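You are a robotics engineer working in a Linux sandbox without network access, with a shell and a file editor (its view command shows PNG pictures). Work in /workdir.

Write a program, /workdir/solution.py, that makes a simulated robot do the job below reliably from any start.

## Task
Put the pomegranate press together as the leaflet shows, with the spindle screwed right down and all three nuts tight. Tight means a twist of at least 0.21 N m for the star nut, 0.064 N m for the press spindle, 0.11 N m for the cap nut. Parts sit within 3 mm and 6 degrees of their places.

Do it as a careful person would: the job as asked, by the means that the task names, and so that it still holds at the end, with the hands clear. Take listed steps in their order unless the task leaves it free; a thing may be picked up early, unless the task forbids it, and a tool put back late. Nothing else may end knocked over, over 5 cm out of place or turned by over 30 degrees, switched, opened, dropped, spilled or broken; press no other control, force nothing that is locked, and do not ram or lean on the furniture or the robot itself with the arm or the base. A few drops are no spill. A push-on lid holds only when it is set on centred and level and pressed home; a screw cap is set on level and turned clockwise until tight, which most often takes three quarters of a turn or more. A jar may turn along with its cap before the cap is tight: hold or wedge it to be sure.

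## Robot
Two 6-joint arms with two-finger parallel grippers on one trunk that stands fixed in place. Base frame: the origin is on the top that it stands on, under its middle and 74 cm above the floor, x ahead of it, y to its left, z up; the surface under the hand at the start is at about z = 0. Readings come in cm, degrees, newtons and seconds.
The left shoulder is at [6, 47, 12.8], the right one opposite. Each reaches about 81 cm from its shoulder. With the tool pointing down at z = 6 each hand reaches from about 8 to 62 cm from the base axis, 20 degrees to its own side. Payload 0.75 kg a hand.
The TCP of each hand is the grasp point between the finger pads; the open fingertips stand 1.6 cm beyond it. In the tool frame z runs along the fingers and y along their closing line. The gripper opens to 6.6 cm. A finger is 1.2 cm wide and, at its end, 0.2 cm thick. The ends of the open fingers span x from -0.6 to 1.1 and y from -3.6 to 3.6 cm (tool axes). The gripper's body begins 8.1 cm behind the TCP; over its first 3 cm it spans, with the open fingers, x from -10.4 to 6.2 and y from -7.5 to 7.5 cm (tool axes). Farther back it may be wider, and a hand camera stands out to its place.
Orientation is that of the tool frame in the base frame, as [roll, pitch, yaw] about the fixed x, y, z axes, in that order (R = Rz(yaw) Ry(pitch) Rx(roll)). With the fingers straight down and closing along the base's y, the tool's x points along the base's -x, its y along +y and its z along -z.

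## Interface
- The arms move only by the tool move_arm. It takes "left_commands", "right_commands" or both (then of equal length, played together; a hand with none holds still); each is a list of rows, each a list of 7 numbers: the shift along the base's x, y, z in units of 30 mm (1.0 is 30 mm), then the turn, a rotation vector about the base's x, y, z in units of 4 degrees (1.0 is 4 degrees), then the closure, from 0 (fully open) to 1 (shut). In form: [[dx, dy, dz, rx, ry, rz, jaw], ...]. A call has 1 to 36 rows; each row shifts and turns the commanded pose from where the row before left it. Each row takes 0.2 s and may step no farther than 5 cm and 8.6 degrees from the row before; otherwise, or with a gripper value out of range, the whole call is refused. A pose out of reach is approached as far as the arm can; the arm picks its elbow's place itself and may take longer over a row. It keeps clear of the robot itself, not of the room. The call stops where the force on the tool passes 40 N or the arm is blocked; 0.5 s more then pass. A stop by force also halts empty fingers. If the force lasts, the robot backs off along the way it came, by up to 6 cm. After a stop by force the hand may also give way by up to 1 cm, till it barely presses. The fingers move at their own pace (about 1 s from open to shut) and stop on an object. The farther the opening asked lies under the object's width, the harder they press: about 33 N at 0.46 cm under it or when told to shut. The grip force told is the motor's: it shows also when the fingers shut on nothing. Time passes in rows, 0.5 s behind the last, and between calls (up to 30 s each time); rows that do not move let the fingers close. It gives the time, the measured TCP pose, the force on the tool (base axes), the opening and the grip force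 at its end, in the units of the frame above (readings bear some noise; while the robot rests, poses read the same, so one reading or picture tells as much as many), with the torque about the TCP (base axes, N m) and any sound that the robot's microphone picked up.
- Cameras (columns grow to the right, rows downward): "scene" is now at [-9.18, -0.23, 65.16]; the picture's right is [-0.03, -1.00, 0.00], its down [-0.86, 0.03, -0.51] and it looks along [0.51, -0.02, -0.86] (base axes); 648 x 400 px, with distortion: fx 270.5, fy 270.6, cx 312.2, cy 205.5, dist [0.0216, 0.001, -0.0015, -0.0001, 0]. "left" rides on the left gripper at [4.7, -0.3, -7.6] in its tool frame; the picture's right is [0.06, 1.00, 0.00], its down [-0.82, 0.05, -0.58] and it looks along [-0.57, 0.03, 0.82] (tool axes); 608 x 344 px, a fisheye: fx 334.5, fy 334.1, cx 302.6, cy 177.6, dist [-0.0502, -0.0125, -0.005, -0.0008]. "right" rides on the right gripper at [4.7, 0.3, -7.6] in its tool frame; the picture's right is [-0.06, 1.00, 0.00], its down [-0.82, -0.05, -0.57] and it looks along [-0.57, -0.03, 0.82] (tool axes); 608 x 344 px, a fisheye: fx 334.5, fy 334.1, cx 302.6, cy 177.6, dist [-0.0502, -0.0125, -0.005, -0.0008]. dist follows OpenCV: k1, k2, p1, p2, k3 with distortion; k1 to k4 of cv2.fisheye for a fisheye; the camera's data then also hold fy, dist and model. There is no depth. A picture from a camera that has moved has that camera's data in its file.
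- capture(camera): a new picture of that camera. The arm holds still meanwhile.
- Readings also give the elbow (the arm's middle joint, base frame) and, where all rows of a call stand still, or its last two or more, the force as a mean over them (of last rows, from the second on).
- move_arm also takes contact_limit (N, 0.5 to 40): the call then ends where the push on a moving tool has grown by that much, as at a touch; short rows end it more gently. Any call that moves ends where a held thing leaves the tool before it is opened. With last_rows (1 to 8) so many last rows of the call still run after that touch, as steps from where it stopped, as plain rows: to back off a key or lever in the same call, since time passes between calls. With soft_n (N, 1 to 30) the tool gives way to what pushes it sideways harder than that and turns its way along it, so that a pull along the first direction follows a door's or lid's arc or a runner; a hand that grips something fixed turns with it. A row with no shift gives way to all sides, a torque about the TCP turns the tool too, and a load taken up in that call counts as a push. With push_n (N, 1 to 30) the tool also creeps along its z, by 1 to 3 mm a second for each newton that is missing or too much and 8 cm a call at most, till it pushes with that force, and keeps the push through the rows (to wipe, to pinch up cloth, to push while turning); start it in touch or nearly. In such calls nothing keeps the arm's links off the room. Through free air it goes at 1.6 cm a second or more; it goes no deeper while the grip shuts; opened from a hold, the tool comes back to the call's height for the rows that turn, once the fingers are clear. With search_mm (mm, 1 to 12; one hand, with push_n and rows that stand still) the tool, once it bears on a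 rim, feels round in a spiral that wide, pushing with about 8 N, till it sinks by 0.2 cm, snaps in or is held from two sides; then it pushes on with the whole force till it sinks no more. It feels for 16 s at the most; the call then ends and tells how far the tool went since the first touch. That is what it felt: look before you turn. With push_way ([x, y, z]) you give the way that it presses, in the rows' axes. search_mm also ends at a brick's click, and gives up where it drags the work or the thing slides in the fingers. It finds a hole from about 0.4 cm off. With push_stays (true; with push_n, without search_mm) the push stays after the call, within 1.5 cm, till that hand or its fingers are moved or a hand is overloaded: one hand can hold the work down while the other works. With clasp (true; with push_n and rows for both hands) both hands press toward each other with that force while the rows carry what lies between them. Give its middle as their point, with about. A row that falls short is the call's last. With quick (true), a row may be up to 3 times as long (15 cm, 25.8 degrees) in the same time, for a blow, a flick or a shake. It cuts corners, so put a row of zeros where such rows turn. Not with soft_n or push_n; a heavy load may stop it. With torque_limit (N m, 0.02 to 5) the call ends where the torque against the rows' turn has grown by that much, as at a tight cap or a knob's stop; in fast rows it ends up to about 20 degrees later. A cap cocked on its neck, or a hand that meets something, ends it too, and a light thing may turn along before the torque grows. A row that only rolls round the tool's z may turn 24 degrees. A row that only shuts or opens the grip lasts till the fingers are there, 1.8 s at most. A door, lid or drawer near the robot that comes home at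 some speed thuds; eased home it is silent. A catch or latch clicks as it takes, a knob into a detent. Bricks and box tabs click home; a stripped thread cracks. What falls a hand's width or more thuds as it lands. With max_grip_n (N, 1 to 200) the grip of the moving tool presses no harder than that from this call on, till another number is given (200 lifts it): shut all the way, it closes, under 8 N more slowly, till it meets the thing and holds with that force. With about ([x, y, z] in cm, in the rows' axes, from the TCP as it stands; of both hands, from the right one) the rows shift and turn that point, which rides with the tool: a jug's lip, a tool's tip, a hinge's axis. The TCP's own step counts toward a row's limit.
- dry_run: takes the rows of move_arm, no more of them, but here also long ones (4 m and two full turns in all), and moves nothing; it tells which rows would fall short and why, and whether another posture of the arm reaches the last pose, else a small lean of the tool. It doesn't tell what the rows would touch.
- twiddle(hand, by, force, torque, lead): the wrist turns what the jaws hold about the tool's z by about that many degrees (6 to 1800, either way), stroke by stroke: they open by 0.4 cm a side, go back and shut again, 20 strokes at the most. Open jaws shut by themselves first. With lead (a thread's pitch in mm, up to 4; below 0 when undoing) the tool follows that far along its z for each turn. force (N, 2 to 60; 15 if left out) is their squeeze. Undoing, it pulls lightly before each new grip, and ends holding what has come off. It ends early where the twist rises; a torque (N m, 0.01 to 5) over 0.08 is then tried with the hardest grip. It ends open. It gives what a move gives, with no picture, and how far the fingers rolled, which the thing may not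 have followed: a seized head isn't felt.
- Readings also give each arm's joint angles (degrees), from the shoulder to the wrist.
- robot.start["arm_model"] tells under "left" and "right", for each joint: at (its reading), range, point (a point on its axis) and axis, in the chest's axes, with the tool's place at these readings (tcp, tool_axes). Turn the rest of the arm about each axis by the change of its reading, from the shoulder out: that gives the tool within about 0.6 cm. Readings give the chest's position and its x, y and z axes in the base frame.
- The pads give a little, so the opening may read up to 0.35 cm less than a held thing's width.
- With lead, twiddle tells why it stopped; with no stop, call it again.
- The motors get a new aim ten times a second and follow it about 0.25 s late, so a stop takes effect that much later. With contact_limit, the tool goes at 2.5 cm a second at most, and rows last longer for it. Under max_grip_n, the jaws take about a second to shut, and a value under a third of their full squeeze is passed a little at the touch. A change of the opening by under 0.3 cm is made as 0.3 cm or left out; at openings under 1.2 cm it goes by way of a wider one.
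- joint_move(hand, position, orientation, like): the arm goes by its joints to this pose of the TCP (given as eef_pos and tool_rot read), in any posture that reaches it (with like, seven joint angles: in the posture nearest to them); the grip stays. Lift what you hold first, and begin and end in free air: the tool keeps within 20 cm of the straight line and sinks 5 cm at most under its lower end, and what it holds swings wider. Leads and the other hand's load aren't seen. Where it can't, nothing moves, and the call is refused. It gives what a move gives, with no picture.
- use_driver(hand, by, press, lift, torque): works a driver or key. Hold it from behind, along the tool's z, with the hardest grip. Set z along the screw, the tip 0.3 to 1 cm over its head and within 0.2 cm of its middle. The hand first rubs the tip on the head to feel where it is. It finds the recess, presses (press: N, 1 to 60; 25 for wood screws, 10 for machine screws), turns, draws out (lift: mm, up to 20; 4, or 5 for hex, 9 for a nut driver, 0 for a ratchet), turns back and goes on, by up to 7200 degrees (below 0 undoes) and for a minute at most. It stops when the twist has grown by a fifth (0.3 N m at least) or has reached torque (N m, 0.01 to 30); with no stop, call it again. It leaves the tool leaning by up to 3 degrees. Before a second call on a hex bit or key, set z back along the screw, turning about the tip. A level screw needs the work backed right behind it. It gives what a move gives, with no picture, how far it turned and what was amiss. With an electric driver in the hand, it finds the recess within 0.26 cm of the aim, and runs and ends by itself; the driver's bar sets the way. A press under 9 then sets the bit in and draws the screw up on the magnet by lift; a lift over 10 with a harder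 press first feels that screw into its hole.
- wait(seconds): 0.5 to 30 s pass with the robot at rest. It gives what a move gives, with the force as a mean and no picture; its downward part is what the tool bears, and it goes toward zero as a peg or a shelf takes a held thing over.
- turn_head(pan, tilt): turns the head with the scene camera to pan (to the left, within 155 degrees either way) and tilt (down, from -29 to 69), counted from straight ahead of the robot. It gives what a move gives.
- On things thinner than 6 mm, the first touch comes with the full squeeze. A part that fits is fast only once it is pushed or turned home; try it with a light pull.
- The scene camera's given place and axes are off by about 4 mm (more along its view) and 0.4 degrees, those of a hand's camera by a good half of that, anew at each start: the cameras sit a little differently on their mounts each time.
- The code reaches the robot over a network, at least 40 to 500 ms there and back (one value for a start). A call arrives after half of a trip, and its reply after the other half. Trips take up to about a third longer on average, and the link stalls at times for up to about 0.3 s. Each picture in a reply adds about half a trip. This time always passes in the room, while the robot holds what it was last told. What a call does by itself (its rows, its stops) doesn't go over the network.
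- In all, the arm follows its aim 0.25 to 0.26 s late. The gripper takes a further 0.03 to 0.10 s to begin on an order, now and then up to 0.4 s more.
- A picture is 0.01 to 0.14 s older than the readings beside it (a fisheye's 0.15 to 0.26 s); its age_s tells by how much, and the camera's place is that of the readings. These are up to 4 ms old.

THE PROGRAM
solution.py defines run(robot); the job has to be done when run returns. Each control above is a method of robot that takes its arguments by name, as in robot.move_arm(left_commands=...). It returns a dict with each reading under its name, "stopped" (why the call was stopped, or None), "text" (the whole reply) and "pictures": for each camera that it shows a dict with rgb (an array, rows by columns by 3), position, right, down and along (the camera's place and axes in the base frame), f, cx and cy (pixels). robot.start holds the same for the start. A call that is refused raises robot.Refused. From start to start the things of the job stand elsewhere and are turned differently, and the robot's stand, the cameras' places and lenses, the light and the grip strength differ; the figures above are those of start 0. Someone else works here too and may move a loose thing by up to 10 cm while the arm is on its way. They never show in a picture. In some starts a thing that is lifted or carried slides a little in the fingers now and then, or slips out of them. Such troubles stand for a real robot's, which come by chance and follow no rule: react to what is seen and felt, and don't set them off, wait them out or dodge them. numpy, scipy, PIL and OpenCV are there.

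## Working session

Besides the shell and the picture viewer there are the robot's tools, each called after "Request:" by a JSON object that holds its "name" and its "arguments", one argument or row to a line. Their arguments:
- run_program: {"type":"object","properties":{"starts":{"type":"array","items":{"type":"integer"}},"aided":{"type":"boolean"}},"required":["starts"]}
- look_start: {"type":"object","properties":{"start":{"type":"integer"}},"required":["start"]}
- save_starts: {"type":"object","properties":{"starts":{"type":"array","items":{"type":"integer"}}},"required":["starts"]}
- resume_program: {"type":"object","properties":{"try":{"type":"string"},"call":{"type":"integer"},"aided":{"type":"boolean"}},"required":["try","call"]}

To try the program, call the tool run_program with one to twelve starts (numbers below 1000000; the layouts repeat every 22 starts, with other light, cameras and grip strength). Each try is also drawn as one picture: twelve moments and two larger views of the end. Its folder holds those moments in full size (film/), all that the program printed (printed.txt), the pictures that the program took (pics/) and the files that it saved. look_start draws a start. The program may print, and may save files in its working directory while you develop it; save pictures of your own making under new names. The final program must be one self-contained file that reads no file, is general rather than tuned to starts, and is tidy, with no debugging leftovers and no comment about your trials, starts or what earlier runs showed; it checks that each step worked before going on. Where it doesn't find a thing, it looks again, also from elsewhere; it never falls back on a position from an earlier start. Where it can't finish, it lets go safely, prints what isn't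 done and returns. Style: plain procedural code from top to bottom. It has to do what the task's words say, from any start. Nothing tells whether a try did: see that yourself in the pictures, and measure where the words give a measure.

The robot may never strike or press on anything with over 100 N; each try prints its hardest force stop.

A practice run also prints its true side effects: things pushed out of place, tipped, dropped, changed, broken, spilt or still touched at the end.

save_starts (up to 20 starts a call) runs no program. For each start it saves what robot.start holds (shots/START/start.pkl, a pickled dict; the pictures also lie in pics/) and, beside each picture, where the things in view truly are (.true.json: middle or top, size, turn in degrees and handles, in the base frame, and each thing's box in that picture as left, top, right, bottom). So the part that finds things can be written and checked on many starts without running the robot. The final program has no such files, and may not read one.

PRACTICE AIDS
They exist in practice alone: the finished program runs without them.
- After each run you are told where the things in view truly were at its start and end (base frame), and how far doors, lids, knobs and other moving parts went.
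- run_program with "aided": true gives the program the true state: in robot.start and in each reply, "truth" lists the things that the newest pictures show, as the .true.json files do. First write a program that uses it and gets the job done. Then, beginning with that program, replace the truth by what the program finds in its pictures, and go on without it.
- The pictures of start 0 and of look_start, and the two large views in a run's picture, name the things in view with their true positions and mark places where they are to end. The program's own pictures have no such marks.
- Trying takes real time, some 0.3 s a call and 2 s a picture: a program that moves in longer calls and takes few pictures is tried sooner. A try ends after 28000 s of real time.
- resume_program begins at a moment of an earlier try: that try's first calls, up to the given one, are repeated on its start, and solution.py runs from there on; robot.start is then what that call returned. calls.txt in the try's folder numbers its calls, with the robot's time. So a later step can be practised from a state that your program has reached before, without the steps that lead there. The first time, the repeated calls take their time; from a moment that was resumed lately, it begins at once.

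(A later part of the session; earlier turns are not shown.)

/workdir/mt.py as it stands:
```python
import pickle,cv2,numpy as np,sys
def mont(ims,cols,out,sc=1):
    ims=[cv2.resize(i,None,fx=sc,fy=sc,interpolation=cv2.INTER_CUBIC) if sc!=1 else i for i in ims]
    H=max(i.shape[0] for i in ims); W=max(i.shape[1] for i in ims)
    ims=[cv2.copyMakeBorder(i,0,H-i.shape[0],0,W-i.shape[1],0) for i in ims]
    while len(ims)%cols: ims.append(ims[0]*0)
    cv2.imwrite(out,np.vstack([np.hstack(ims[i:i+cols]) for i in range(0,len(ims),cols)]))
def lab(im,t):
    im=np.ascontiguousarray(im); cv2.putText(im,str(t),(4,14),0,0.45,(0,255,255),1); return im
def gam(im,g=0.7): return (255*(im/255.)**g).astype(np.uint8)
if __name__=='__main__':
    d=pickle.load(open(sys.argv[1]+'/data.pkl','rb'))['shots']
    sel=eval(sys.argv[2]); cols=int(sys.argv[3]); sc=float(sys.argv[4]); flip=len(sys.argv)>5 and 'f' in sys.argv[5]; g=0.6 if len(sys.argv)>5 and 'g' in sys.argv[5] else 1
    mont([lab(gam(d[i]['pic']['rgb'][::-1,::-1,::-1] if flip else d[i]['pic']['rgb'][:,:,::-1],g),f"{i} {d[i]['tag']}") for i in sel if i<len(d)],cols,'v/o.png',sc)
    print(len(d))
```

```bash
cd /workdir && cat src/g_move.py src/h_look.py
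```

```text
from f_room import *
# ---------------------------------------------------------------- moving the arms

FULL_GAP = 6.6
JOINT_PLAY = np.array([0.1, 1.0, 0.4, 0.13, 0.18, 0.16])
BEARS_WEIGHT = np.array([0, 1, 1, 0, 0, 0])


class Trouble(Exception):
    """A step did not work; the job goes on by trying it afresh."""


def new_arm(start, side):
    T = read_pose(start, side)
    told = inv(T) @ camera_pose(start["pictures"][side])
    return Record(side=side, q=inverse(side, T), aim=T, aim_known=False, jaw=0.0, gap=start[side + "_finger_gap"],
                  errors=np.zeros(12), told_mount=told, mount=told, calibrated=False, sag=np.array([0, 0.8, 0.3, 0, 0, 0]),
                  play=JOINT_PLAY.copy(), load=None, hand=frame(T))


def command(job, name, **arguments):
    """Calls the robot and takes over its readings."""
    try:
        job.reply = getattr(job.robot, name)(**arguments)
    except job.robot.Refused as refusal:
        raise Trouble(f"{name} was refused: {refusal}")
    for side, arm in job.arms.items():
        q = inverse(side, read_pose(job.reply, side))
        arm.q = arm.q if q is None else q
        arm.gap = job.reply[side + "_finger_gap"]
        arm.hand.T = hand_pose(arm)
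    return job.reply


def lose_aim(arm):
    """The robot has chosen its commanded pose itself; it lies near the pose that was reached."""
    arm.aim, arm.aim_known = forward(arm.side, arm.q - arm.sag), False


def regain_aim(job, arm):
    """Gives the arm a known commanded pose again. Only in free air."""
    aim = forward(arm.side, np.clip(arm.q - arm.sag * BEARS_WEIGHT, JOINT_LOW, JOINT_HIGH))
    angles = Rotation.from_matrix(aim[:3, :3]).as_euler("xyz", degrees=True)
    try:
        command(job, "joint_move", hand=arm.side, position=aim[:3, 3].tolist(), orientation=angles.tolist(),
                like=job.reply[arm.side + "_joint angles"])
    except Trouble:
        return
    arm.aim, arm.aim_known, arm.sag = aim, True, arm.sag * BEARS_WEIGHT


def send(job, arm, poses, **options):
    """Plays these commanded poses. False if the robot stopped or fell short."""
    rows = []
    for T in poses:
        shift, turn = (T - arm.aim)[:3, 3], rotvec(T @ inv(arm.aim))
        parts = int(max(norm(shift) / 4.8, norm(turn) / 8.3)) + 1
        rows += [[*map(float, np.r_[shift / 3, turn / 4] / parts), float(arm.jaw)]] * parts
        arm.aim = T
    for k in range(0, len(rows), 36):
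        reply = command(job, "move_arm", **{arm.side + "_commands": rows[k:k + 36]}, **options)
        if reply["stopped"] or "short" in reply["text"]:
            lose_aim(arm)
            return False
    return True


def follow(job, arm, path, free=True, **options):
    """Drives through the motor angles, aiming beyond them by what each joint's friction holds back."""
    ways = np.clip(np.diff([arm.q] + path, axis=0) / 0.04, -1, 1)
    aims = [q - arm.sag + way * arm.play for q, way in zip([arm.q] + path, [ways[0], *ways])]
    aims += [aims[-1]] * 2 + [path[-1] - arm.sag] * free
    done = send(job, arm, [forward(arm.side, q) for q in aims], **options)
    if done and free:
        surprise = (arm.q - path[-1]) * (np.abs(ways[-1]) == 1)
        arm.sag += surprise * np.maximum(0.6 * BEARS_WEIGHT, 0.1 if arm.aim_known else 0.5)
        arm.play = np.clip(arm.play - surprise * ways[-1] * (0.05 + 0.15 * BEARS_WEIGHT), 0.4 * JOINT_PLAY, 2.5 * JOINT_PLAY)
    return done


def relax(job, arm):
    """Aims at the middle of the joints' play, so that the arm neither presses nor creeps."""
    send(job, arm, [forward(arm.side, arm.q - arm.sag)])


def miss(arm, goal, point=(0, 0, 0), q=None):
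    now = true_pose(arm, arm.q if q is None else q)
    return np.r_[apply(goal, point) - apply(now, point), rotvec(goal @ inv(now))]


def settle(job, arm, goal, point=(0, 0, 0), tolerance=0.05):
    """Brings a point of the tool to its place; the last small corrections are left to the wrist and shoulder."""
    fine, weights = [1, 3, 4, 5], np.array([1, 1, 0.3, 0.02, 0.02, 0.1])
    for attempt in range(7):
        error = miss(arm, goal, point)
        if norm(error * weights) < tolerance * max(1, 0.35 * attempt):
            return True
        if norm(error[:2]) > 0.3 or abs(error[2]) > 0.6 or norm(error[3:5]) > 0.8:
            q = motor_angles(arm, goal)
        else:
            J = np.array([error - miss(arm, goal, point, arm.q + np.eye(6)[j] * 0.1) for j in fine]) / 0.1
            step = np.linalg.lstsq(J.T * weights[:, None], error * weights, rcond=0.02)[0]
            q = arm.q.copy()
            q[fine] += np.clip(step, -1, 1) * (np.abs(step) > (0.1, 0.05, 0.05, 0.15))
        if q is None or not follow(job, arm, [q]):
            break
    return False


def slide(job, arm, goal, step=1.0, **options):
    """A straight move of the tool."""
    path = line_path(arm, hand_pose(arm), goal, step)
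    if path is None:
        raise Trouble("a straight move is out of reach")
    return follow(job, arm, path, **options)


def travel(job, arm, goal, ignore=()):
    """A move through free air, round whatever is in the way."""
    for _ in range(3):
        room = surroundings(job, arm, ignore)
        drifted = not arm.aim_known or norm(arm.sag * (1 - BEARS_WEIGHT)) > 0.3
        if drifted and clearance(room, hand_pose(arm)) > 2.0:
            regain_aim(job, arm)
        margins = (1.8, 0.9) if arm.calibrated else (3.5, 2.5)
        path = plan(arm, room, goal, margins[0]) or plan(arm, room, goal, margins[1])
        if path is None:
            break
        if follow(job, arm, path):
            return
    raise Trouble("no free way to a pose")


def set_gap(job, arm, gap, force=200):
    arm.jaw = float(np.clip(1 - gap / FULL_GAP, 0, 1))
    for _ in range(4):
        before = arm.gap
        send(job, arm, [arm.aim] * 2, max_grip_n=force)
        if abs(arm.gap - gap) < 0.12 or abs(arm.gap - before) < 0.03:
            break
from g_move import *
from scipy.optimize import least_squares
# ---------------------------------------------------------------- measuring with the hand cameras

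FINGER_OUTLINE = np.array([(-3.3, 0.88, -7.2), (-0.1, 0, 1.66), (0.9, 0, 1.7), (0.85, 0.25, 1.62), (1.76, 2.15, -2.85),
                           (2.54, 2.0, -4.29), (2.54, 2.6, -4.29), (3.2, 3.0, -5.6), (2.0, 5.0, -8.1), (0, 3, -9.5)])


def finger_shape(sign):
    shape = new_shape()
    for a, b, count in (((1.0, 0, 1.62), (-0.103, -0.005, 1.663), 6), ((-0.103, -0.005, 1.663), (-2.523, 0.664, -5), 24),
                        ((0.883, 0.3, 1.5), (1.689, 2.011, -2.5), 20), ((2.539, 1.6, -4.294), (2.539, 2.2, -4.294), 4)):
        add_line(shape, np.multiply(a, (1, sign, 1)), np.multiply(b, (1, sign, 1)), count)
    return shape


def finger_mask(lens, mount, gap):
    mask = np.zeros(lens.size[::-1], np.uint8)
    outline = np.linspace(FINGER_OUTLINE, np.roll(FINGER_OUTLINE, -1, 0), 8, endpoint=False, axis=1).reshape(-1, 3)
    for sign in (-1, 1):
        pixels = project(lens, apply(inv(mount), (outline + (0, gap / 2, 0)) * (1, sign, 1)))
        cv2.fillPoly(mask, [np.round(pixels * 8).astype(np.int32)], 1, shift=3)
    return cv2.dilate(mask, np.ones((5, 5), np.uint8)).astype(np.float32)


def hand_view(job, arm):
    picture = job.robot.capture(camera=arm.side)["pictures"][arm.side]
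    q = inverse(arm.side, camera_pose(picture) @ inv(arm.told_mount))
    arm.q = arm.q if q is None else q
    arm.hand.T = hand_pose(arm)
    view = make_view(picture, frame(arm.hand.T @ arm.mount))
    view.mask = finger_mask(view.lens, arm.mount, arm.gap)
    return view


def looking_at(arm, point, distance, azimuth, lean=0.0, bank=0.0):
    """The tool pose that shows the point between the fingers."""
    T = tool_pose((0, 0, 0), azimuth, lean) @ pose(R=rot((bank, 0, 0)))
    return shifted(T, point - apply(T @ arm.mount, (0, 0, distance)))


def calibrate_mount(job, arm):
    """Finds where the camera really sits from the edges of the fingers at several openings."""
    camera = frame(arm.told_mount, (0.2, 0.2, 0.3, 0.2, 0.2, 0.2))
    sights = []
    for gap in (3.0, 4.8, FULL_GAP):
        set_gap(job, arm, gap)
        relax(job, arm)
        view = make_view(job.robot.capture(camera=arm.side)["pictures"][arm.side], camera)
        sights.append((view, [frame(pose((0, sign * arm.gap / 2, 0)), shape=finger_shape(sign)) for sign in (-1, 1)], []))
    fit(sights, (25, 14, 8, 4, 2))
    arm.mount = camera.T


def shift_scores(view, edges, reach):
    """For each shift of the edges in the picture, how well they then lie on edges that run the same way."""
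    if not hasattr(view, "slopes"):
        clear = 1 if view.mask is None else 1 - view.mask[..., None]
        soft = 10 * view.light ** (0.5 / GAMMA)
        view.slopes = [cv2.Sobel(soft, -1, dx, 1 - dx) / 8 * clear for dx in (1, 0)]
    gx, gy = (cv2.copyMakeBorder(g, *[reach] * 4, cv2.BORDER_CONSTANT) for g in view.slopes)
    some = slice(None, None, len(edges.index) // 130 + 1)
    scores = []
    for (x, y), (a, b) in zip(np.round(edges.pixels[some]).astype(int), edges.normals[some]):
        X, Y = (g[y:y + 2 * reach + 1, x:x + 2 * reach + 1] for g in (gx, gy))
        strength = np.maximum(norm(X * a + Y * b) - norm(X * b - Y * a), 0)
        scores.append(strength / (strength + 6))
    return cv2.GaussianBlur(np.mean(scores, 0), (0, 0), 1.2)


def search(view, body, bodies, solids, radius, turns=(0,)):
    """Moves the frame that carries the bodies to where their edges match best, and refines it. Gives the match."""
    start, camera = body.T, world(view.camera)
    guesses = []
    for turn in turns:
        body.T = start @ spin(turn)
        found = [visible_edges(view, other, bodies + solids) for other in bodies]
        edges = Record(**{key: np.concatenate([getattr(e, key) for e in found]) for key in ("index", "pixels", "normals")})
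        if len(edges.index) < 10:
            continue
        middle = np.vstack([apply(world(e.body), e.points) for e in found]).mean(0)
        reach = int(min(radius * view.lens.f[0] / norm(middle - camera[:3, 3]), 60)) + 2
        scores = shift_scores(view, edges, reach)
        rows, columns = np.nonzero(scores == cv2.dilate(scores, np.ones((5, 5))))
        for k in np.argsort(-scores[rows, columns])[:3]:
            ray = camera[:3, :3] @ pixel_rays(view.lens, pixels_of(view, middle) + (columns[k] - reach, rows[k] - reach))[0]
            sight = middle - camera[:3, 3]
            shift = ray * (sight[2] / ray[2] if unit(sight)[2] < -0.5 else norm(sight)) - sight
            above = np.eye(4) if body.parent is None else world(body.parent)
            guesses.append((scores[rows[k], columns[k]], inv(above) @ shifted(world(body), shift)))
    guesses.sort(key=lambda guess: -guess[0])
    best = 0.0, start, None
    for score, T in guesses[:4]:
        if score > 0.7 * guesses[0][0]:
            body.T = T
            fit([(view, bodies, solids)], (6, 3, 2))
            best = max(best, (agreement(view, bodies, solids), body.T, body.covariance), key=lambda found: found[0])
    _, body.T, body.covariance = best
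    return best[0]


def solve_errors(arm, mark, sightings):
    """Joint offsets and gains, and the mark's place, that explain all sightings of it. Gives each one's misfit."""
    first = mark.T

    def misfits(x):
        arm.errors, mark.T = x[:12], first @ flat(x[12], x[13], 0, x[14])
        return np.array([weight @ as_six(inv(true_pose(arm, q) @ seen) @ mark.T) for q, seen, weight in sightings])

    spread = np.r_[0.7, 0.7, 0.7, 2, 2.5, 4, np.full(6, 0.8), 1, 1, 3]
    x = least_squares(lambda x: np.r_[misfits(x).ravel(), x / spread], np.zeros(15), loss="soft_l1", f_scale=1.5).x
    return norm(misfits(x))


def calibrate_arm(job, arm, mark, count):
    """Looks at a thing from well spread postures to learn how the tool's true pose differs from the read one."""
    set_gap(job, arm, FULL_GAP)
    room = surroundings(job, arm)
    large = mark.kind == "base"
    centre = apply(mark.T, (0, -2, 4) if large else (0, 0, 1))
    toward = bearing(centre - SHOULDER[arm.side])
    poses = [looking_at(arm, centre, distance, toward + azimuth, lean, bank) for distance in ((26, 32) if large else (21, 26))
             for azimuth in range(-120, 121, 30) for lean in (-10, 10, 30, 45) for bank in (-12, 12)]
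    poses = [(motor_angles(arm, T), T) for T in poses]
    poses = [(q, T) for q, T in poses if within_limits(q, 4) and abs(q[3]) < 50 and clearance(room, T, 3) > 4]
    sightings, visited = [], [arm.q]
    for _ in range(2 * count):
        if not poses or len(sightings) >= count:
            break
        spread = [min(norm((q - v) * (2, 2, 1, 2, 1, 0.5)) for v in visited) for q, _ in poses]
        q, T = poses.pop(int(np.argmax(spread)))
        try:
            travel(job, arm, T)
        except Trouble:
            continue
        visited.append(q)
        view = hand_view(job, arm)
        mark.T = flat(*mark.T[:2, 3], 0, yaw_of(mark.T))
        seen = frame(mark.T, (2, 2, 1, 3, 3, 6), shape=mark.shape)
        carried = [frame(thing.T, parent=seen, shape=thing.shape) for thing in job.things.values() if thing.parent is mark]
        first = len(sightings) < 2
        if search(view, seen, [seen] + carried, [], 4.5 if first else 2, range(-12, 13, 4) if first else (-2, 2)) > 0.3:
            doubt = 2 * seen.covariance + np.diag(np.square([0.1, 0.1, 0.1, 0.25, 0.25, 0.35]))
            sightings.append((arm.q, inv(arm.hand.T) @ seen.T, np.linalg.cholesky(np.linalg.inv(doubt)).T))
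            misfits = solve_errors(arm, mark, sightings)
    if len(sightings) < 3 or np.median(misfits) > 5:
        raise Trouble(f"the {mark.kind} was not seen well enough to calibrate the {arm.side} arm")
    arm.calibrated = True
    print('  calibrated', arm.side, misfits, arm.errors)  #DBG
```

```bash
cd /workdir && cat src/j_steps.py src/x_tail.py
```

```text
from h_look import *
# ---------------------------------------------------------------- taking parts up


def part(width, pinch, grips, seats, entry, turn=15, force=20, opening=2.0, leans=(0, 10, 20, 30, 40, -10, -20), lift=1.5):
    """width across the fingers; pinch: how far along the tool's z the grips lie; grips: (x, y, z, azimuth) on the part;
    seats: its places on the base; entry: the height at which it first meets its guide; turn: its symmetry."""
    return Record(width=width, pinch=np.array(pinch, float), grips=grips, seats=seats, entry=entry, turn=turn, force=force,
                  opening=min(width + opening, FULL_GAP), leans=leans, lift=lift)


PARTS = {
    "cup": part(4.72, (0.3, 0, 0.5), [(0, 0, 2.9, 0)], [(*CUP_RING, 1.4)], 1.7, force=12),
    "catcher": part(5.42, (0.3, 0, 0.7), [(0, 0, 1.9, 0)], [(*CUP_RING, 3.65)], 5.4, force=12),
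    "pan": part(0.24, (0.4, 0, 1.05), [(*xy, 1.2, bearing(xy) + side) for xy in circle(4.56, 12)[[1, 2, 3, 4, 5, 7, 11]]
                                      for side in (-90, 90)], [(0, 0, 6.2)], ROD_TOP, turn=360, force=200, leans=(0, 10, -10, 20)),
    "disc": part(5.44, (0.4, 0, 1.25), [(0, 0, 0.65, 0)], [(0, 0, 6.62)], 7.5, leans=(0, 8, -8)),
    "basket": part(0.23, (0.3, 0, 0.5), [(0, 2.95, 4.6, 0), (0, -2.95, 4.6, 0)], [(0, 0, 6.62)], 7.85, force=200),
    "plunger": part(1.6, (0.3, 0, 0.5), [(0, 0, 5.0, 0)], [(0, 0, 7.82)], 12.15),
    "tube": part(1.6, (0.3, 0, 0.5), [(0, 0, 5.2, 0), (0, 0, 7.5, 0)], [(x, 0, 6.62) for x in RODS], ROD_TOP, force=200, lift=3.5),
    "bar": part(3.18, (0.3, 0, 0.7), [(0, 0, 1.3, 0), (-3, 0, 1.3, 0), (3, 0, 1.3, 0)], [(0, 0, 15.72)], ROD_TOP, turn=180, force=200),
    "washer": part(1.6, (0.45, 0, 1.3), [(0, 0, 0.1, 0)], [(x, 0, 17.5) for x in RODS], ROD_TOP, force=8, opening=1.2),
    "star": part(3.1, (0, 0, 0.9), [(0, 0, 1.05, 0)], [(x, 0, 17.68) for x in RODS], ROD_TOP, leans=(0,)),
    "spindle": part(2.6, (0, 0, 0.7), [(0, 0, 5.0, 0)], [(0, 0, 13.7)], 17.5, leans=(0,), lift=3.5),
    "grip": part(5.4, (0.3, 0, 1.25), [(0, 0, 0.65, 0)], [(0, 0, 19.5)], 21.9, leans=(0, 10, 20)),
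    "cap": part(2.2, (0, 0, 1.15), [(0, 0, 0.75, 0)], [(0, 0, 20.7)], 21.9, leans=(0,)),
}
HOVER = 1.8


def grasp_pose(spec, grip, lean):
    """The tool's pose in the part's axes."""
    return tool_pose(grip[:3], grip[3], lean) @ pose(-spec.pinch)


def fitted(job):
    base = job.things["base"]
    return [base] + [thing for thing in job.things.values() if thing.parent is base]


def ease(arm, room, poses):
    """How comfortable a set of tool poses is: below zero if one of them is blocked or out of reach."""
    angles = [motor_angles(arm, T) for T in poses]
    if not all(within_limits(q, 1.5) for q in angles):
        return -9.0
    slack = min(np.minimum(q - JOINT_LOW, JOINT_HIGH - q).min() for q in angles)
    gap = min(clearance(room, T) for T in poses)
    return gap - 0.3 if gap < 0.3 else min(gap, 1.5) + min(slack, 15) / 15 - max(abs(q[3]) for q in angles) / 90


def pick_choices(job, arm, thing, grasp, twin=None):
    spec = PARTS[thing.kind]
    room = surroundings(job, arm, [thing, twin], spec.opening, load=False)
    poses = [world(thing) @ spin(turn) @ grasp for turn in range(0, 360, spec.turn)]
    return [(ease(arm, room, [T, raised(T, 3), raised(T, 6)]), T) for T in poses]


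def seat_choices(job, arm, thing, grasp, seat):
    spec = PARTS[thing.kind]
    room = surroundings(job, arm, [other for other in fitted(job) if other.kind == "pan"] + [thing], spec.opening, load=False)
    heights = np.linspace(1, spec.entry - seat[2] + HOVER, 4)
    poses = [job.things["base"].T @ pose(seat) @ spin(turn) @ grasp for turn in range(0, 360, spec.turn)]
    return [(ease(arm, room, [raised(T, h) for h in heights]), T) for T in poses]


def best_of(choices):
    return max(choices, key=lambda choice: choice[0])


def choose_grasp(job, arm, thing, seat, twin=None):
    spec = PARTS[thing.kind]
    choices = []
    for rank, lean in enumerate(spec.leans):
        for order, grip in enumerate(spec.grips):
            grasp = grasp_pose(spec, grip, lean)
            score = best_of(seat_choices(job, arm, thing, grasp, seat))[0]
            if score > 0:
                other, T = best_of(pick_choices(job, arm, thing, grasp, twin))
                choices.append((min(score, other) * 0.9 ** rank * 0.99 ** order, T))
        if choices and best_of(choices)[0] > 2.5 * 0.9 ** (rank + 1):
            break
    return best_of(choices + [(-9, None)])


def neighbours(job, thing):
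    centre = world(thing)[:3, 3]
    return [other for other in job.things.values() if other is not thing and other.seen
            and norm(world(other)[:3, 3] - centre) < 25]


def measure_loose(job, arm, thing, radius):
    """Fits a part that stands on the table to a new picture."""
    view = hand_view(job, arm)
    spec = PARTS[thing.kind]
    thing.prior, thing.sigma = thing.T, np.array([radius, radius, 0.1, 0.3, 0.3, 0 if spec.turn == 15 and thing.kind not in ("star", "grip") else 10])
    turns = (0,) if thing.kind not in ("star", "grip", "pan", "bar") or radius < 1 else (-20, 0, 20) if thing.kind == "star" else (-10, -5, 0, 5, 10)
    match = search(view, thing, [thing], neighbours(job, thing), radius, turns)
    thing.sigma = np.zeros(6)
    return match


def take(job, arm, thing, grasp):
    """Looks at the part, grips it with the tool at this pose, and lifts it."""
    spec = PARTS[thing.kind]
    set_gap(job, arm, FULL_GAP)
    corners = apply(world(thing), thing.shape.corners)
    centre, size = (corners.max(0) + corners.min(0)) / 2, np.ptp(corners, axis=0).max()
    look = shifted(grasp, centre - apply(grasp @ arm.mount, (0, -1.5, 13 + 0.5 * size)))
    room = surroundings(job, arm)
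    while clearance(room, look) < 2 and look[2, 3] < 25:
        look = raised(look, 1)
    travel(job, arm, look)
    before = world(thing)
    if measure_loose(job, arm, thing, 2.0) < 0.25:
        raise Trouble(f"{thing.name} is not where it was seen")
    round_part = spec.turn == 15
    grasp = shifted(grasp, (world(thing) - before)[:3, 3]) if round_part else world(thing) @ inv(before) @ grasp
    set_gap(job, arm, spec.opening)
    above = raised(grasp, corners[:, 2].max() + 2.6 - grasp[2, 3])
    slide(job, arm, above)
    settle(job, arm, above, tolerance=0.2)
    slide(job, arm, grasp, 0.5)
    settle(job, arm, grasp, spec.pinch, 0.12)
    planned = inv(grasp) @ world(thing)
    match = measure_loose(job, arm, thing, 0.4)
    print('  at grasp', round(match, 2), (inv(hand_pose(arm)) @ world(thing) - planned)[:3, 3], miss(arm, grasp))  #DBG
    pinch(job, arm, thing, planned)
    rise(job, arm, spec.lift)


def rise(job, arm, height):
    goal = raised(hand_pose(arm), height)
    for _ in range(3):
        slide(job, arm, goal, 0.6)
        if miss(arm, goal)[2] < 0.4:
            break


def pinch(job, arm, thing, planned):
    """Shuts the fingers, which draws the part into the middle between them."""
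    spec = PARTS[thing.kind]
    held = inv(hand_pose(arm)) @ world(thing)
    held[1, 3] -= apply(held @ inv(planned), spec.pinch)[1]
    set_gap(job, arm, 0, spec.force)
    print('  gap', arm.gap, job.reply[arm.side + '_finger_force'])  #DBG
    if not spec.width - 0.45 < arm.gap < spec.width + 0.45:
        raise Trouble(f"the fingers did not close on {thing.name}")
    thing.parent = frame(pose(spec.pinch), parent=arm.hand)
    thing.T = pose(-spec.pinch) @ held
    arm.load = thing


# ---------------------------------------------------------------- putting parts on the base


def measure_held(job, arm, view, radius):
    hold = arm.load.parent
    hold.prior, hold.sigma = hold.T, np.array([0.2, 0.1, 0.2, 1.5, 3, 3])
    match = search(view, hold, [arm.load], [], radius)
    hold.sigma = np.zeros(6)
    return match


def measure_base(job, arm, view, radius):
    base = job.things["base"]
    base.prior = base.T = flat(*base.T[:2, 3], 0, yaw_of(base.T))
    base.sigma = np.array([radius, radius, 0.12, 0.25, 0.25, 2 * radius])
    match = search(view, base, fitted(job), [arm.load] if arm.load else [], radius)
    base.sigma = np.zeros(6)
    return match


def lined_up(job, arm, seat):
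    """The tool's pose that has the held part on its seat, with the least turn from how it is now."""
    target = job.things["base"].T @ pose(seat)
    turn, step = yaw_of(inv(target) @ world(arm.load)), PARTS[arm.load.kind].turn
    return target @ spin(turn if step == 15 else round(turn / step) * step) @ inv(in_hand(arm))


def let_go(job, arm, seat):
    thing, base = arm.load, job.things["base"]
    relax(job, arm)
    set_gap(job, arm, PARTS[thing.kind].opening - 0.8)
    turn = yaw_of(inv(base.T) @ world(thing))
    thing.T, thing.parent, arm.load = flat(*seat, turn), base, None


def insert(job, arm, seat):
    thing = arm.load
    spec = PARTS[thing.kind]
    depth = spec.entry - seat[2]
    _, T = best_of(seat_choices(job, arm, thing, inv(in_hand(arm)), seat))
    travel(job, arm, raised(T, depth + HOVER))
    view = hand_view(job, arm)
    print('  hover', measure_held(job, arm, view, 0.6), measure_base(job, arm, view, 0.6), as_six(thing.parent.T))  #DBG
    T = lined_up(job, arm, seat)
    point = in_hand(arm)[:3, 3]
    slide(job, arm, raised(T, depth + 0.6), 0.5)
    view = hand_view(job, arm)
    print('  entry', measure_held(job, arm, view, 0.2), measure_base(job, arm, view, 0.3), as_six(thing.parent.T), as_six(inv(T) @ lined_up(job, arm, seat)))  #DBG
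    T = lined_up(job, arm, seat)
    debug_truth(job, arm)  #DBG
    settle(job, arm, raised(T, depth + 0.25), point)
    print('  settled', miss(arm, raised(T, depth + 0.25), point))  #DBG
    for height in [depth - 0.3, depth - 0.8] + list(np.arange(depth - 2, 0.5, -3)) + [0]:
        height = max(height, -0.1)
        slide(job, arm, raised(T, height), 0.25 if height > depth - 1 else 0.6, free=False)
        print('   down', round(height, 2), miss(arm, raised(T, height), point), job.reply[arm.side + '_force'])  #DBG
        if miss(arm, raised(T, height), point)[2] < -0.7:
            break
    return T


def put_on(job, arm, seat):
    T = insert(job, arm, seat)
    let_go(job, arm, seat)
    rise(job, arm, 3)


# ---------------------------------------------------------------- handing parts over on the table


def free_places(job, thing, places, margin):
    """Those of the poses at which the thing would keep this far from all others, with the room that is left."""
    posts = np.array(ROBOT_POSTS + job.clutter + [post for other in job.things.values() if other.seen and other is not thing
                                                  for post in posts_of(other)])
    own = np.array(thing.shape.posts)
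    found = []
    for T in places:
        xy = apply(T, own[:, :3] * (1, 1, 0))[:, :2]
        gap = (norm(xy[:, None] - posts[:, :2]) - posts[:, 2] - own[:, 2:3]).min()
        gap = min(gap, job.leaflet[0] - (xy[:, 0] + own[:, 2]).max())
        if gap > margin:
            found.append((gap, T))
    return found


def choose_handover(job, giver, taker, thing, seat):
    """A grasp for the giver, and a place on the table that suits both arms."""
    spec = PARTS[thing.kind]
    turns = range(0, 360, 30) if spec.turn > 90 else (0,)
    places = [flat(x, y, 0, turn) for x in np.arange(10, 46, 1.5) for y in np.arange(-18, 19, 1.5) for turn in turns]
    far = lambda T: max(norm((T[:3, 3] - SHOULDER[giver.side])[:2]) - 3, norm((T[:3, 3] - SHOULDER[taker.side])[:2]))
    places = sorted(free_places(job, thing, places, 1.5), key=lambda place: far(place[1]) - 2.5 * min(place[0], 4))
    picks = [(*best_of(pick_choices(job, giver, thing, grasp_pose(spec, grip, lean))), lean) for lean in spec.leans for grip in spec.grips]
    picks = [(score * 0.99 ** abs(lean), T) for score, T, lean in picks if score > 0]
    choices = []
    for _, place in places[:12] + places[12:200:8]:
        there = Record(**{**vars(thing), "T": place, "parent": None})
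        room = surroundings(job, giver, [thing], spec.opening, load=False)
        ways = [(min(score, ease(giver, room, [raised(place @ spin(turn) @ inv(world(thing)) @ T, h) for h in (0, 3, 7)])), T, turn)
                for score, T in picks for turn in range(0, 360, 30 if spec.turn < 90 else 360)]
        score, T, turn = best_of(ways + [(-9, None, 0)])
        if score > 0:
            choices.append((min(score, choose_grasp(job, taker, there, seat, thing)[0]), T, place @ spin(turn)))
            if choices[-1][0] > 1.2:
                break
    return best_of(choices + [(-9, None, None)])


def set_down(job, arm, place):
    """Stands the held part on the table at this pose and lets go of it."""
    thing = arm.load
    travel(job, arm, raised(place @ inv(in_hand(arm)), 4))
    measure_held(job, arm, hand_view(job, arm), 0.6)
    goal = place @ inv(in_hand(arm))
    settle(job, arm, raised(goal, 1.2), tolerance=0.3)
    slide(job, arm, raised(goal, -0.35), 0.3, free=False)
    relax(job, arm)
    T = world(thing)
    set_gap(job, arm, PARTS[thing.kind].opening)
    thing.T, thing.parent, arm.load = flat(*T[:2, 3], 0, yaw_of(T)), None, None
    rise(job, arm, 3)


def park(job, arm):
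    sign = np.sign(SHOULDER[arm.side][1])
    travel(job, arm, tool_pose((27, 54 * sign, 27), 18 * sign, 0))
import pickle, numpy as np
np.set_printoptions(precision=2,suppress=True,linewidth=200)
NAMES={'press base':'base','juice cup':'cup','seed catcher':'catcher','juice pan':'pan','drain disc':'disc','press basket':'basket','press plunger':'plunger','spacer tube':'tube','crossbar':'bar','washer':'washer','star nut':'star','press spindle':'spindle','hand grip':'grip','cap nut':'cap'}
def truth_pose(o):
    k=NAMES[o['name']]; c=np.array(o['centre']); T=flat(*c,o['yaw'])@pose(R=rot((o['tilt'],0,0)))
    return T@pose((0,{'base':3.4,'pan':1.58}.get(k,0),-o['size'][2]/2))
def truth_things(truth):
    out={}
    for o in truth:
        if o['name'] in NAMES:
            k=NAMES[o['name']]; n=k
            if k in('tube','washer','star'): n=k+(' 2' if k+' 1' in out else ' 1')
            out[n]=truth_pose(o)
    return out
class Spy:
    "records calls and pictures"
    def __init__(s,robot,verbose=False): s.r=robot; s.start=robot.start; s.Refused=robot.Refused; s.log=[]; s.shots=[]; s.last=robot.start; s.verbose=verbose; s.tag=''; s.truth=robot.start.get('truth')
    def __getattr__(s,name):
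        def call(**kw):
            r=getattr(s.r,name)(**kw)
            if 'time' in r and 'left_eef_pos' in r: s.last=r
            for c,p in (r.get('pictures') or {}).items():
                s.truth=r.get('truth')
                s.shots.append(dict(tag=s.tag,cam=c,pic=p,truth=r.get('truth'),call=len(s.log)+1,state={k:v for k,v in s.last.items() if k not in('pictures','text','truth')}))
            s.log.append((name,kw,{k:v for k,v in r.items() if k not in('pictures',)}))
            if r.get('stopped') or (s.verbose and name not in('capture','move_arm')): print(len(s.log),name,'STOP',r.get('stopped'),'|',r['text'][:300] if name!='move_arm' else '')
            return r
        return call
    def save(s,**extra): pickle.dump(dict(log=s.log,shots=s.shots,**extra),open('data.pkl','wb'))
def dev_job(robot):
    job=Record(robot=robot,reply=robot.start,arms={h:new_arm(robot.start,h) for h in('left','right')},things={},clutter=[],leaflet=(48.,-32.,22.))
    for n,T in truth_things(robot.start['truth']).items():
        t=frame(T,shape=SHAPES[n.split()[0]]); t.seen=True; t.name=n; t.kind=n.split()[0]; job.things[n]=t
    add_rack(job)
    return job

def cloud(job,h):
    "true minus believed for things in the last picture"
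    return truth_things(job.robot.truth)
def dump(job,name):
    r=job.robot; job.robot=None; rep=job.reply; job.reply={k:v for k,v in rep.items() if k!='pictures'}
    pickle.dump(job,open(f'state_{name}.pkl','wb')); job.robot=r; job.reply=rep; print(f'== {name} call {len(r.log)} t={rep.get("time")}')
def restore(robot,run,name):
    job=pickle.load(open(f'/workdir/runs/{run}/state_{name}.pkl','rb')); job.robot=robot
    for t in job.things.values(): t.shape=SHAPES[t.name.split()[0]]
    return job

import os
_search=search; SEEN=[]
def draw(view,bodies,solids,tag):
    im=cv2.resize((255*(view.rgb[:,:,::-1]/255.)**.75).astype(np.uint8),None,fx=1.5,fy=1.5,interpolation=cv2.INTER_CUBIC) if not hasattr(view,'im') else view.im
    for b in bodies:
        e=visible_edges(view,b,list(bodies)+list(solids))
        if not len(e.index): continue
        find_edges(e,2); w=edge_errors(e,1.0)[2]
        for p,ww in zip(e.pixels,w): cv2.circle(im,tuple(np.round(((p+.5)*1.5-.5)*16).astype(int)),16,(0,255,0) if ww>.15 else (255,0,255),-1,cv2.LINE_AA,4)
    if not hasattr(view,'im'): view.no=len(SEEN); SEEN.append(tag); view.tag=''
    view.im=im; view.tag+=tag+' '; o=im[::-1,::-1].copy(); cv2.putText(o,f'{view.no} {view.tag}',(4,16),0,.6,(0,255,255),1)
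    os.makedirs('fits',exist_ok=True); cv2.imwrite(f'fits/{view.no:03d}.jpg',o,[1,88])
def search(view,body,bodies,solids,*a,**k):
    m=_search(view,body,bodies,solids,*a,**k); draw(view,bodies,solids,f"{getattr(bodies[0],'name','')} {m:.2f}"); return m
def report(job,names=None):
    job.robot.capture(camera='scene'); tr=job.robot.truth; T=truth_things(tr)
    for n,P in T.items():
        if n!='base' and norm((inv(T['base'])@P)[:2,3])<11: print('   true',n,(inv(T['base'])@P)[:3,3],round(tilt_of(P)),round(yaw_of(inv(T['base'])@P)),end=';')
    print(' base',as_six(T['base'])[[0,1,5]])

def debug_truth(job,arm):
    T=truth_things(job.robot.truth or []); th=arm.load; b=job.things['base']; est=inv(b.T)@world(th)
    c=[P for n,P in T.items() if n.split()[0]==th.kind]
    if c and 'base' in T:
        P=min((inv(T['base'])@P for P in c),key=lambda P:norm(P[:3,3]-est[:3,3])); mid=(0,0,th.shape.corners[:,2].max()/2)
        print('  est-true (mid)',apply(est,mid)-apply(P,mid),'tilt',round(tilt_of(est),1),round(tilt_of(P),1),'yaw',round(yaw_of(est)-yaw_of(P),1))

def add_rack(job):
    a,b=[job.things[f'tube {i}'].T for i in (1,2)]
    yaw=yaw_of(a); d=a[:3,0]
    if (b-a)[:3,3]@d<0: a,b=b,a
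    R=flat(*a[:2,3],0,yaw)@pose((10.5,0,0))
    def add(n,T): t=frame(T,shape=SHAPES[n.split()[0]]); t.seen=True; t.name=n; t.kind=n.split()[0]; job.things[n]=t
    add('rack',R)
    for i,x in enumerate(RIDGES): add(f'washer {i+1}',R@pose((x,0,1.57)))
```

```bash
cd /workdir && cat e1.py; echo ------; cat e2.py; echo ------; cat rp.py; echo -----; cat t1.py; echo -----; cat fm.py; echo ----; ls runs
```

```text
def run(robot):
    robot=Spy(robot); job=restore(robot,'013_start3','basket'); R=job.arms['right']; L=job.arms['left']
    add_rack(job)
    for n in ('cup','catcher','pan','disc','basket'): job.things[n].T[:3,3]=PARTS[n].seats[0]
    try:
        calibrate_arm(job,R,job.things['base'],7); park(job,R); dump(job,'recal')
        thing=job.things['plunger']; seat=PARTS['plunger'].seats[0]
        L.errors[:]=0; L.calibrated=False
        calibrate_arm(job,L,thing,5)
        score,T,place=choose_handover(job,L,R,thing,seat); print(score,place[:3,3])
        take(job,L,thing,T); set_down(job,L,place); park(job,L); dump(job,'relay')
        for n,k in (('plunger',0),('tube 1',0),('tube 2',1),('bar',0),('washer 1',0),('washer 2',1)):
            thing=job.things[n]; seat=PARTS[thing.kind].seats[k]; robot.tag=n
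            score,T=choose_grasp(job,R,thing,seat); print(n,score,None if T is None else (as_six(inv(world(thing))@T),motor_angles(R,T)))
            if score<0: break
            take(job,R,thing,T); put_on(job,R,seat); report(job); dump(job,n)
    finally: robot.save()
------
def trial(job,R,seat,method,off):
    thing=R.load; spec=PARTS[thing.kind]; depth=spec.entry-seat[2]; base=job.things['base']
    T=lined_up(job,R,seat); point=in_hand(R)[:3,3]
    settle(job,R,raised(T,depth+0.8),point,0.2)
    if not R.aim_known: regain_aim(job,R); settle(job,R,raised(T,depth+0.8),point,0.2)
    b0=base.T; h0=thing.parent.T
    view=hand_view(job,R); m=measure_held(job,R,view,.4),measure_base(job,R,view,.5)
    moved=as_six(inv(b0)@base.T)[[0,1,5]]; slip=as_six(inv(h0)@thing.parent.T)
    T=lined_up(job,R,seat); S=base.T@pose(seat); T=S@flat(*off[:2],0,off[2])@inv(S)@T; point=in_hand(R)[:3,3]
    settle(job,R,raised(T,depth+0.25),point)
    h=lambda: round(-miss(R,raised(T,depth),point)[2],2)
    out=[]; txt=''
    if method=='push':
        for d in (.4,1.,1.8):
            slide(job,R,raised(T,depth-d),.25,free=False); out.append((h(),job.reply['right_force'][2]))
    elif method=='spiral':
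        slide(job,R,raised(T,depth-.6),.25,free=False); out.append((h(),job.reply['right_force'][2]))
        for rad in (.3,.6):
            path=[motor_angles(R,S@flat(rad*np.cos(a)*min(1,a/3),rad*np.sin(a)*min(1,a/3),0,0)@inv(S)@raised(T,depth-.8)) for a in np.linspace(0,4*np.pi,24)]+[motor_angles(R,raised(T,depth-1.0))]
            follow(job,R,path,free=False); out.append((h(),job.reply['right_force'][2]))
            if h()<-.7: break
    else:
        r=command(job,'move_arm',right_commands=[[0,0,0,0,0,0,R.jaw]]*2,push_n=6,search_mm=5,push_way=[0,0,-1]); lose_aim(R); out.append((h(),r['right_force'][2])); txt=r['text'][:0]+str(r['stopped'])+' '.join(l for l in r['text'].split('\n') if ':' not in l[:22])[:300]
    print(f'  before: match {m[0]:.2f} {m[1]:.2f} base moved',moved,'slip',slip); print(thing.name,method,off,out,miss(R,T,point)[:2],txt)
    for k in range(3):
        slide(job,R,raised(hand_pose(R),.8-h()),.6)
        if h()>.5: break
def run(robot):
    robot=Spy(robot); job=dev_job(robot); R=job.arms['right']; L=job.arms['left']
    try:
        for a in (L,R): regain_aim(job,a)
        park(job,L); calibrate_mount(job,R); calibrate_arm(job,R,job.things['base'],7); dump(job,'cal')
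        yaw=round(yaw_of(job.things['base'].T)); n,k={-90:('tube 1',1),-92:('bar',0),-95:('washer 1',1)}[min((-90,-92,-95),key=lambda y:abs(y-yaw))]
        thing=job.things[n]; seat=PARTS[thing.kind].seats[k]; robot.tag=n
        score,T=choose_grasp(job,R,thing,seat); print(n,score)
        take(job,R,thing,T); spec=PARTS[thing.kind]
        _,T=best_of(seat_choices(job,R,thing,inv(in_hand(R)),seat)); travel(job,R,raised(T,spec.entry-seat[2]+HOVER)); 
        view=hand_view(job,R); measure_held(job,R,view,.6),measure_base(job,R,view,.6); dump(job,'hover')
        offs=[(0,0,0),(.15,0,0),(0,-.25,0),(-.25,-.25,0)]+([(0,0,2),(0,.15,-1.5)] if n=='bar' else [])
        for method in ('push','spiral','search'):
            for off in offs[method!='push':]: trial(job,R,seat,method,off)
        report(job)
    finally: robot.save()
------
import sys,pickle,glob
sys.argv=sys.argv
exec(open('/workdir/build.py').read().split("if __name__")[0])
exec(body(False)); exec(open('/workdir/src/x_tail.py').read())
def rdir(n): return glob.glob(f'/workdir/runs/{n:03d}_*' if isinstance(n,int) else f'/workdir/runs/{n[0]:03d}_start{n[1]}')[0]
def load(n): return pickle.load(open(rdir(n)+'/data.pkl','rb'))
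def state(n,name):
    job=pickle.load(open(rdir(n)+f'/state_{name}.pkl','rb'))
    for t in job.things.values(): t.shape=SHAPES[t.name.split()[0]]; t.kind=t.name.split()[0]
    return job
from mt import mont
def shot_view(s,arm):
    "view from a recorded hand picture with the arm's calibration"
    p=s['pic']; q=inverse(arm.side,camera_pose(p)@inv(arm.told_mount))
    hand=frame(true_pose(arm,q)); v=make_view(p,frame(arm.mount,parent=hand)); v.hand=hand; v.q=q
    v.mask=finger_mask(v.lens,arm.mount,s['state'][arm.side+'_finger_gap']); return v
def over(view,bodies,solids=(),sc=1.5,crop=False,tag=''):
    im=cv2.resize((255*(view.rgb[:,:,::-1]/255.)**.75).astype(np.uint8),None,fx=sc,fy=sc,interpolation=cv2.INTER_CUBIC); P=[]
    for b in bodies:
        e=visible_edges(view,b,list(bodies)+list(solids))
        if not len(e.index): continue
        find_edges(e,2); w=edge_errors(e,1.0)[2]; P.append((e.pixels+.5)*sc-.5)
        for p,ww in zip(P[-1],w): cv2.circle(im,tuple(np.round(p*16).astype(int)),16,(0,255,0) if ww>.15 else (255,0,255),-1,cv2.LINE_AA,4)
    if crop and P:
        P=np.vstack(P); a=np.maximum(P.min(0)-25,0).astype(int); b=(P.max(0)+25).astype(int); im=im[a[1]:b[1],a[0]:b[0]]
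    im=im[::-1,::-1].copy() if view.lens.fisheye else im
    cv2.putText(im,str(tag),(4,16),0,.6,(0,255,255),1); return im
def dimfit(sights,P,Sg,reaches=(4,3,2,2,1.5)):
    "bodies with .make(P) are rebuilt; frames with sigma are free"
    keys=list(Sg); P0=dict(P); free=[]
    for view,bodies,_ in sights:
        for f in chain(view.camera)+[g for b in bodies for g in chain(b)]:
            if f.sigma.any() and not any(f is g for g in free): free.append(f)
    allb={id(b):b for _,bs,os_ in sights for b in bs+os_ if hasattr(b,'make')}
    sigma=np.r_[np.maximum(np.concatenate([f.sigma for f in free]),1e-5),[Sg[k] for k in keys]]
    for reach in reaches:
      for tol in reach*np.array([.6,.4]):
        made={}
        for b in allb.values():
            if b.make not in made: made[b.make]=[b.make(P)]+[b.make({**P,k:P[k]+.01}) for k in keys]
            b.shape=made[b.make][0]
        H=np.diag(sigma**-2.); pull=H@np.r_[np.concatenate([as_six(inv(f.prior)@f.T) for f in free]),[P[k]-P0[k] for k in keys]]
        for view,bodies,others in sights:
            for b in bodies:
                e=visible_edges(view,b,bodies+others)
                if not len(e.index): continue
                find_edges(e,reach); placed,err,w,g=edge_errors(e,tol); J=edge_jacobian(e,placed,g,free); K=np.zeros((len(err),len(keys)))
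                if hasattr(b,'make'):
                    T=world(b); eye=apply(inv(T),world(view.camera)[:3,3])
                    for j,sh in enumerate(made[b.make][1:]): K[:,j]=(((edges_seen_from(sh,eye)[0][e.index]-e.points)@T[:3,:3].T)*g).sum(1)/.01
                J=np.c_[J,K]; W=J.T*w/tol**2; H+=W@J; pull+=W@err
        st=np.linalg.solve(H,-pull)
        for i,f in enumerate(free): f.T=f.T@from_six(st[6*i:6*i+6])
        for j,k in enumerate(keys): P[k]+=st[6*len(free)+j]
    sd=np.sqrt(np.diag(np.linalg.inv(H)))[6*len(free):]
    print({k:f'{P[k]:.3f}~{s:.3f}' for k,s in zip(keys,sd)})
-----
from rp import *
from functools import partial
def finger(P,s):
    sh=new_shape(); g=Record(**P)
    add_line(sh,(1.0,s*g.ay,g.az),(g.bx,s*g.by,g.bz),6); add_line(sh,(g.bx,s*g.by,g.bz),(g.ix,s*g.iy,-5.0),24)
    add_line(sh,(g.ox0,s*g.oy0,1.5),(g.ox,s*g.oy,-2.5),20); add_line(sh,(g.kx,s*1.6,g.kz),(g.kx,s*2.2,g.kz),4)
    return sh
P=dict(ay=0,az=1.62,bx=-.103,by=-.005,bz=1.663,ix=-2.523,iy=.664,ox0=.883,oy0=.3,ox=1.689,oy=2.011,kx=2.539,kz=-4.294)
mk={s:partial(finger,s=s) for s in(-1,1)}; sights=[]; cams=[]
def add(p,T,gap,cam=None):
    if cam is None: cam=frame(inv(T)@camera_pose(p),(.15,.15,.2,.25,.25,.25)); cams.append(cam)
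    bs=[]
    for s in(-1,1): b=frame(pose((0,s*gap/2,0))); b.make=mk[s]; b.shape=b.make(P); bs.append(b)
    sights.append((make_view(p,cam),bs,[])); return cam
for r in (7,11,(15,4),(15,14),(15,17)):
    c={}
    for s in load(r)['shots'][:(24 if r==7 else 9)]:
        if s['cam']=='scene': continue
        g=s['state'][s['cam']+'_finger_gap']
        if g>1: c[s['cam']]=add(s['pic'],read_pose(s['state'],s['cam']),g,c.get(s['cam']))
n=len(cams)
for k in range(0,40):
    d=pickle.load(open(f'shots/{k}/start.pkl','rb'))
    for h in('left','right'): add(d['pictures'][h],read_pose(d,h),d[h+'_finger_gap'])
for c in cams: fit([s for s in sights if s[0].camera is c],(25,14,8,4))
dimfit(sights,P,{k:.2 for k in P},(3,2,2,1.5))
D=np.array([as_six(inv(c.prior)@c.T) for c in cams]); print(D[:n],D[n:].std(0),D[n::2].mean(0),D[n+1::2].mean(0))
print(np.mean([agreement(*s) for s in sights]))
-----
import sys,cv2,glob
from mt import mont
a=sys.argv[1].split(',');run=glob.glob(f'runs/{int(a[0]):03d}_start'+(a[1] if len(a)>1 else '*'))[0]; sel=eval(sys.argv[2]); cols=int(sys.argv[3]) if len(sys.argv)>3 else 2; sc=float(sys.argv[4]) if len(sys.argv)>4 else .75
ims=[cv2.imread(f'{run}/fits/{i:03d}.jpg') for i in sel]; ims=[i for i in ims if i is not None]
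mont([cv2.resize(i,None,fx=sc,fy=sc,interpolation=cv2.INTER_AREA) for i in ims],cols,'v/o.png')
----
002_start1
004_start0
005_start6
006_start0
007_start3
008_start3
009_start3
010_start3
011_start3
012_start3
013_start3
014_start3
015_start14
015_start17
015_start4
```

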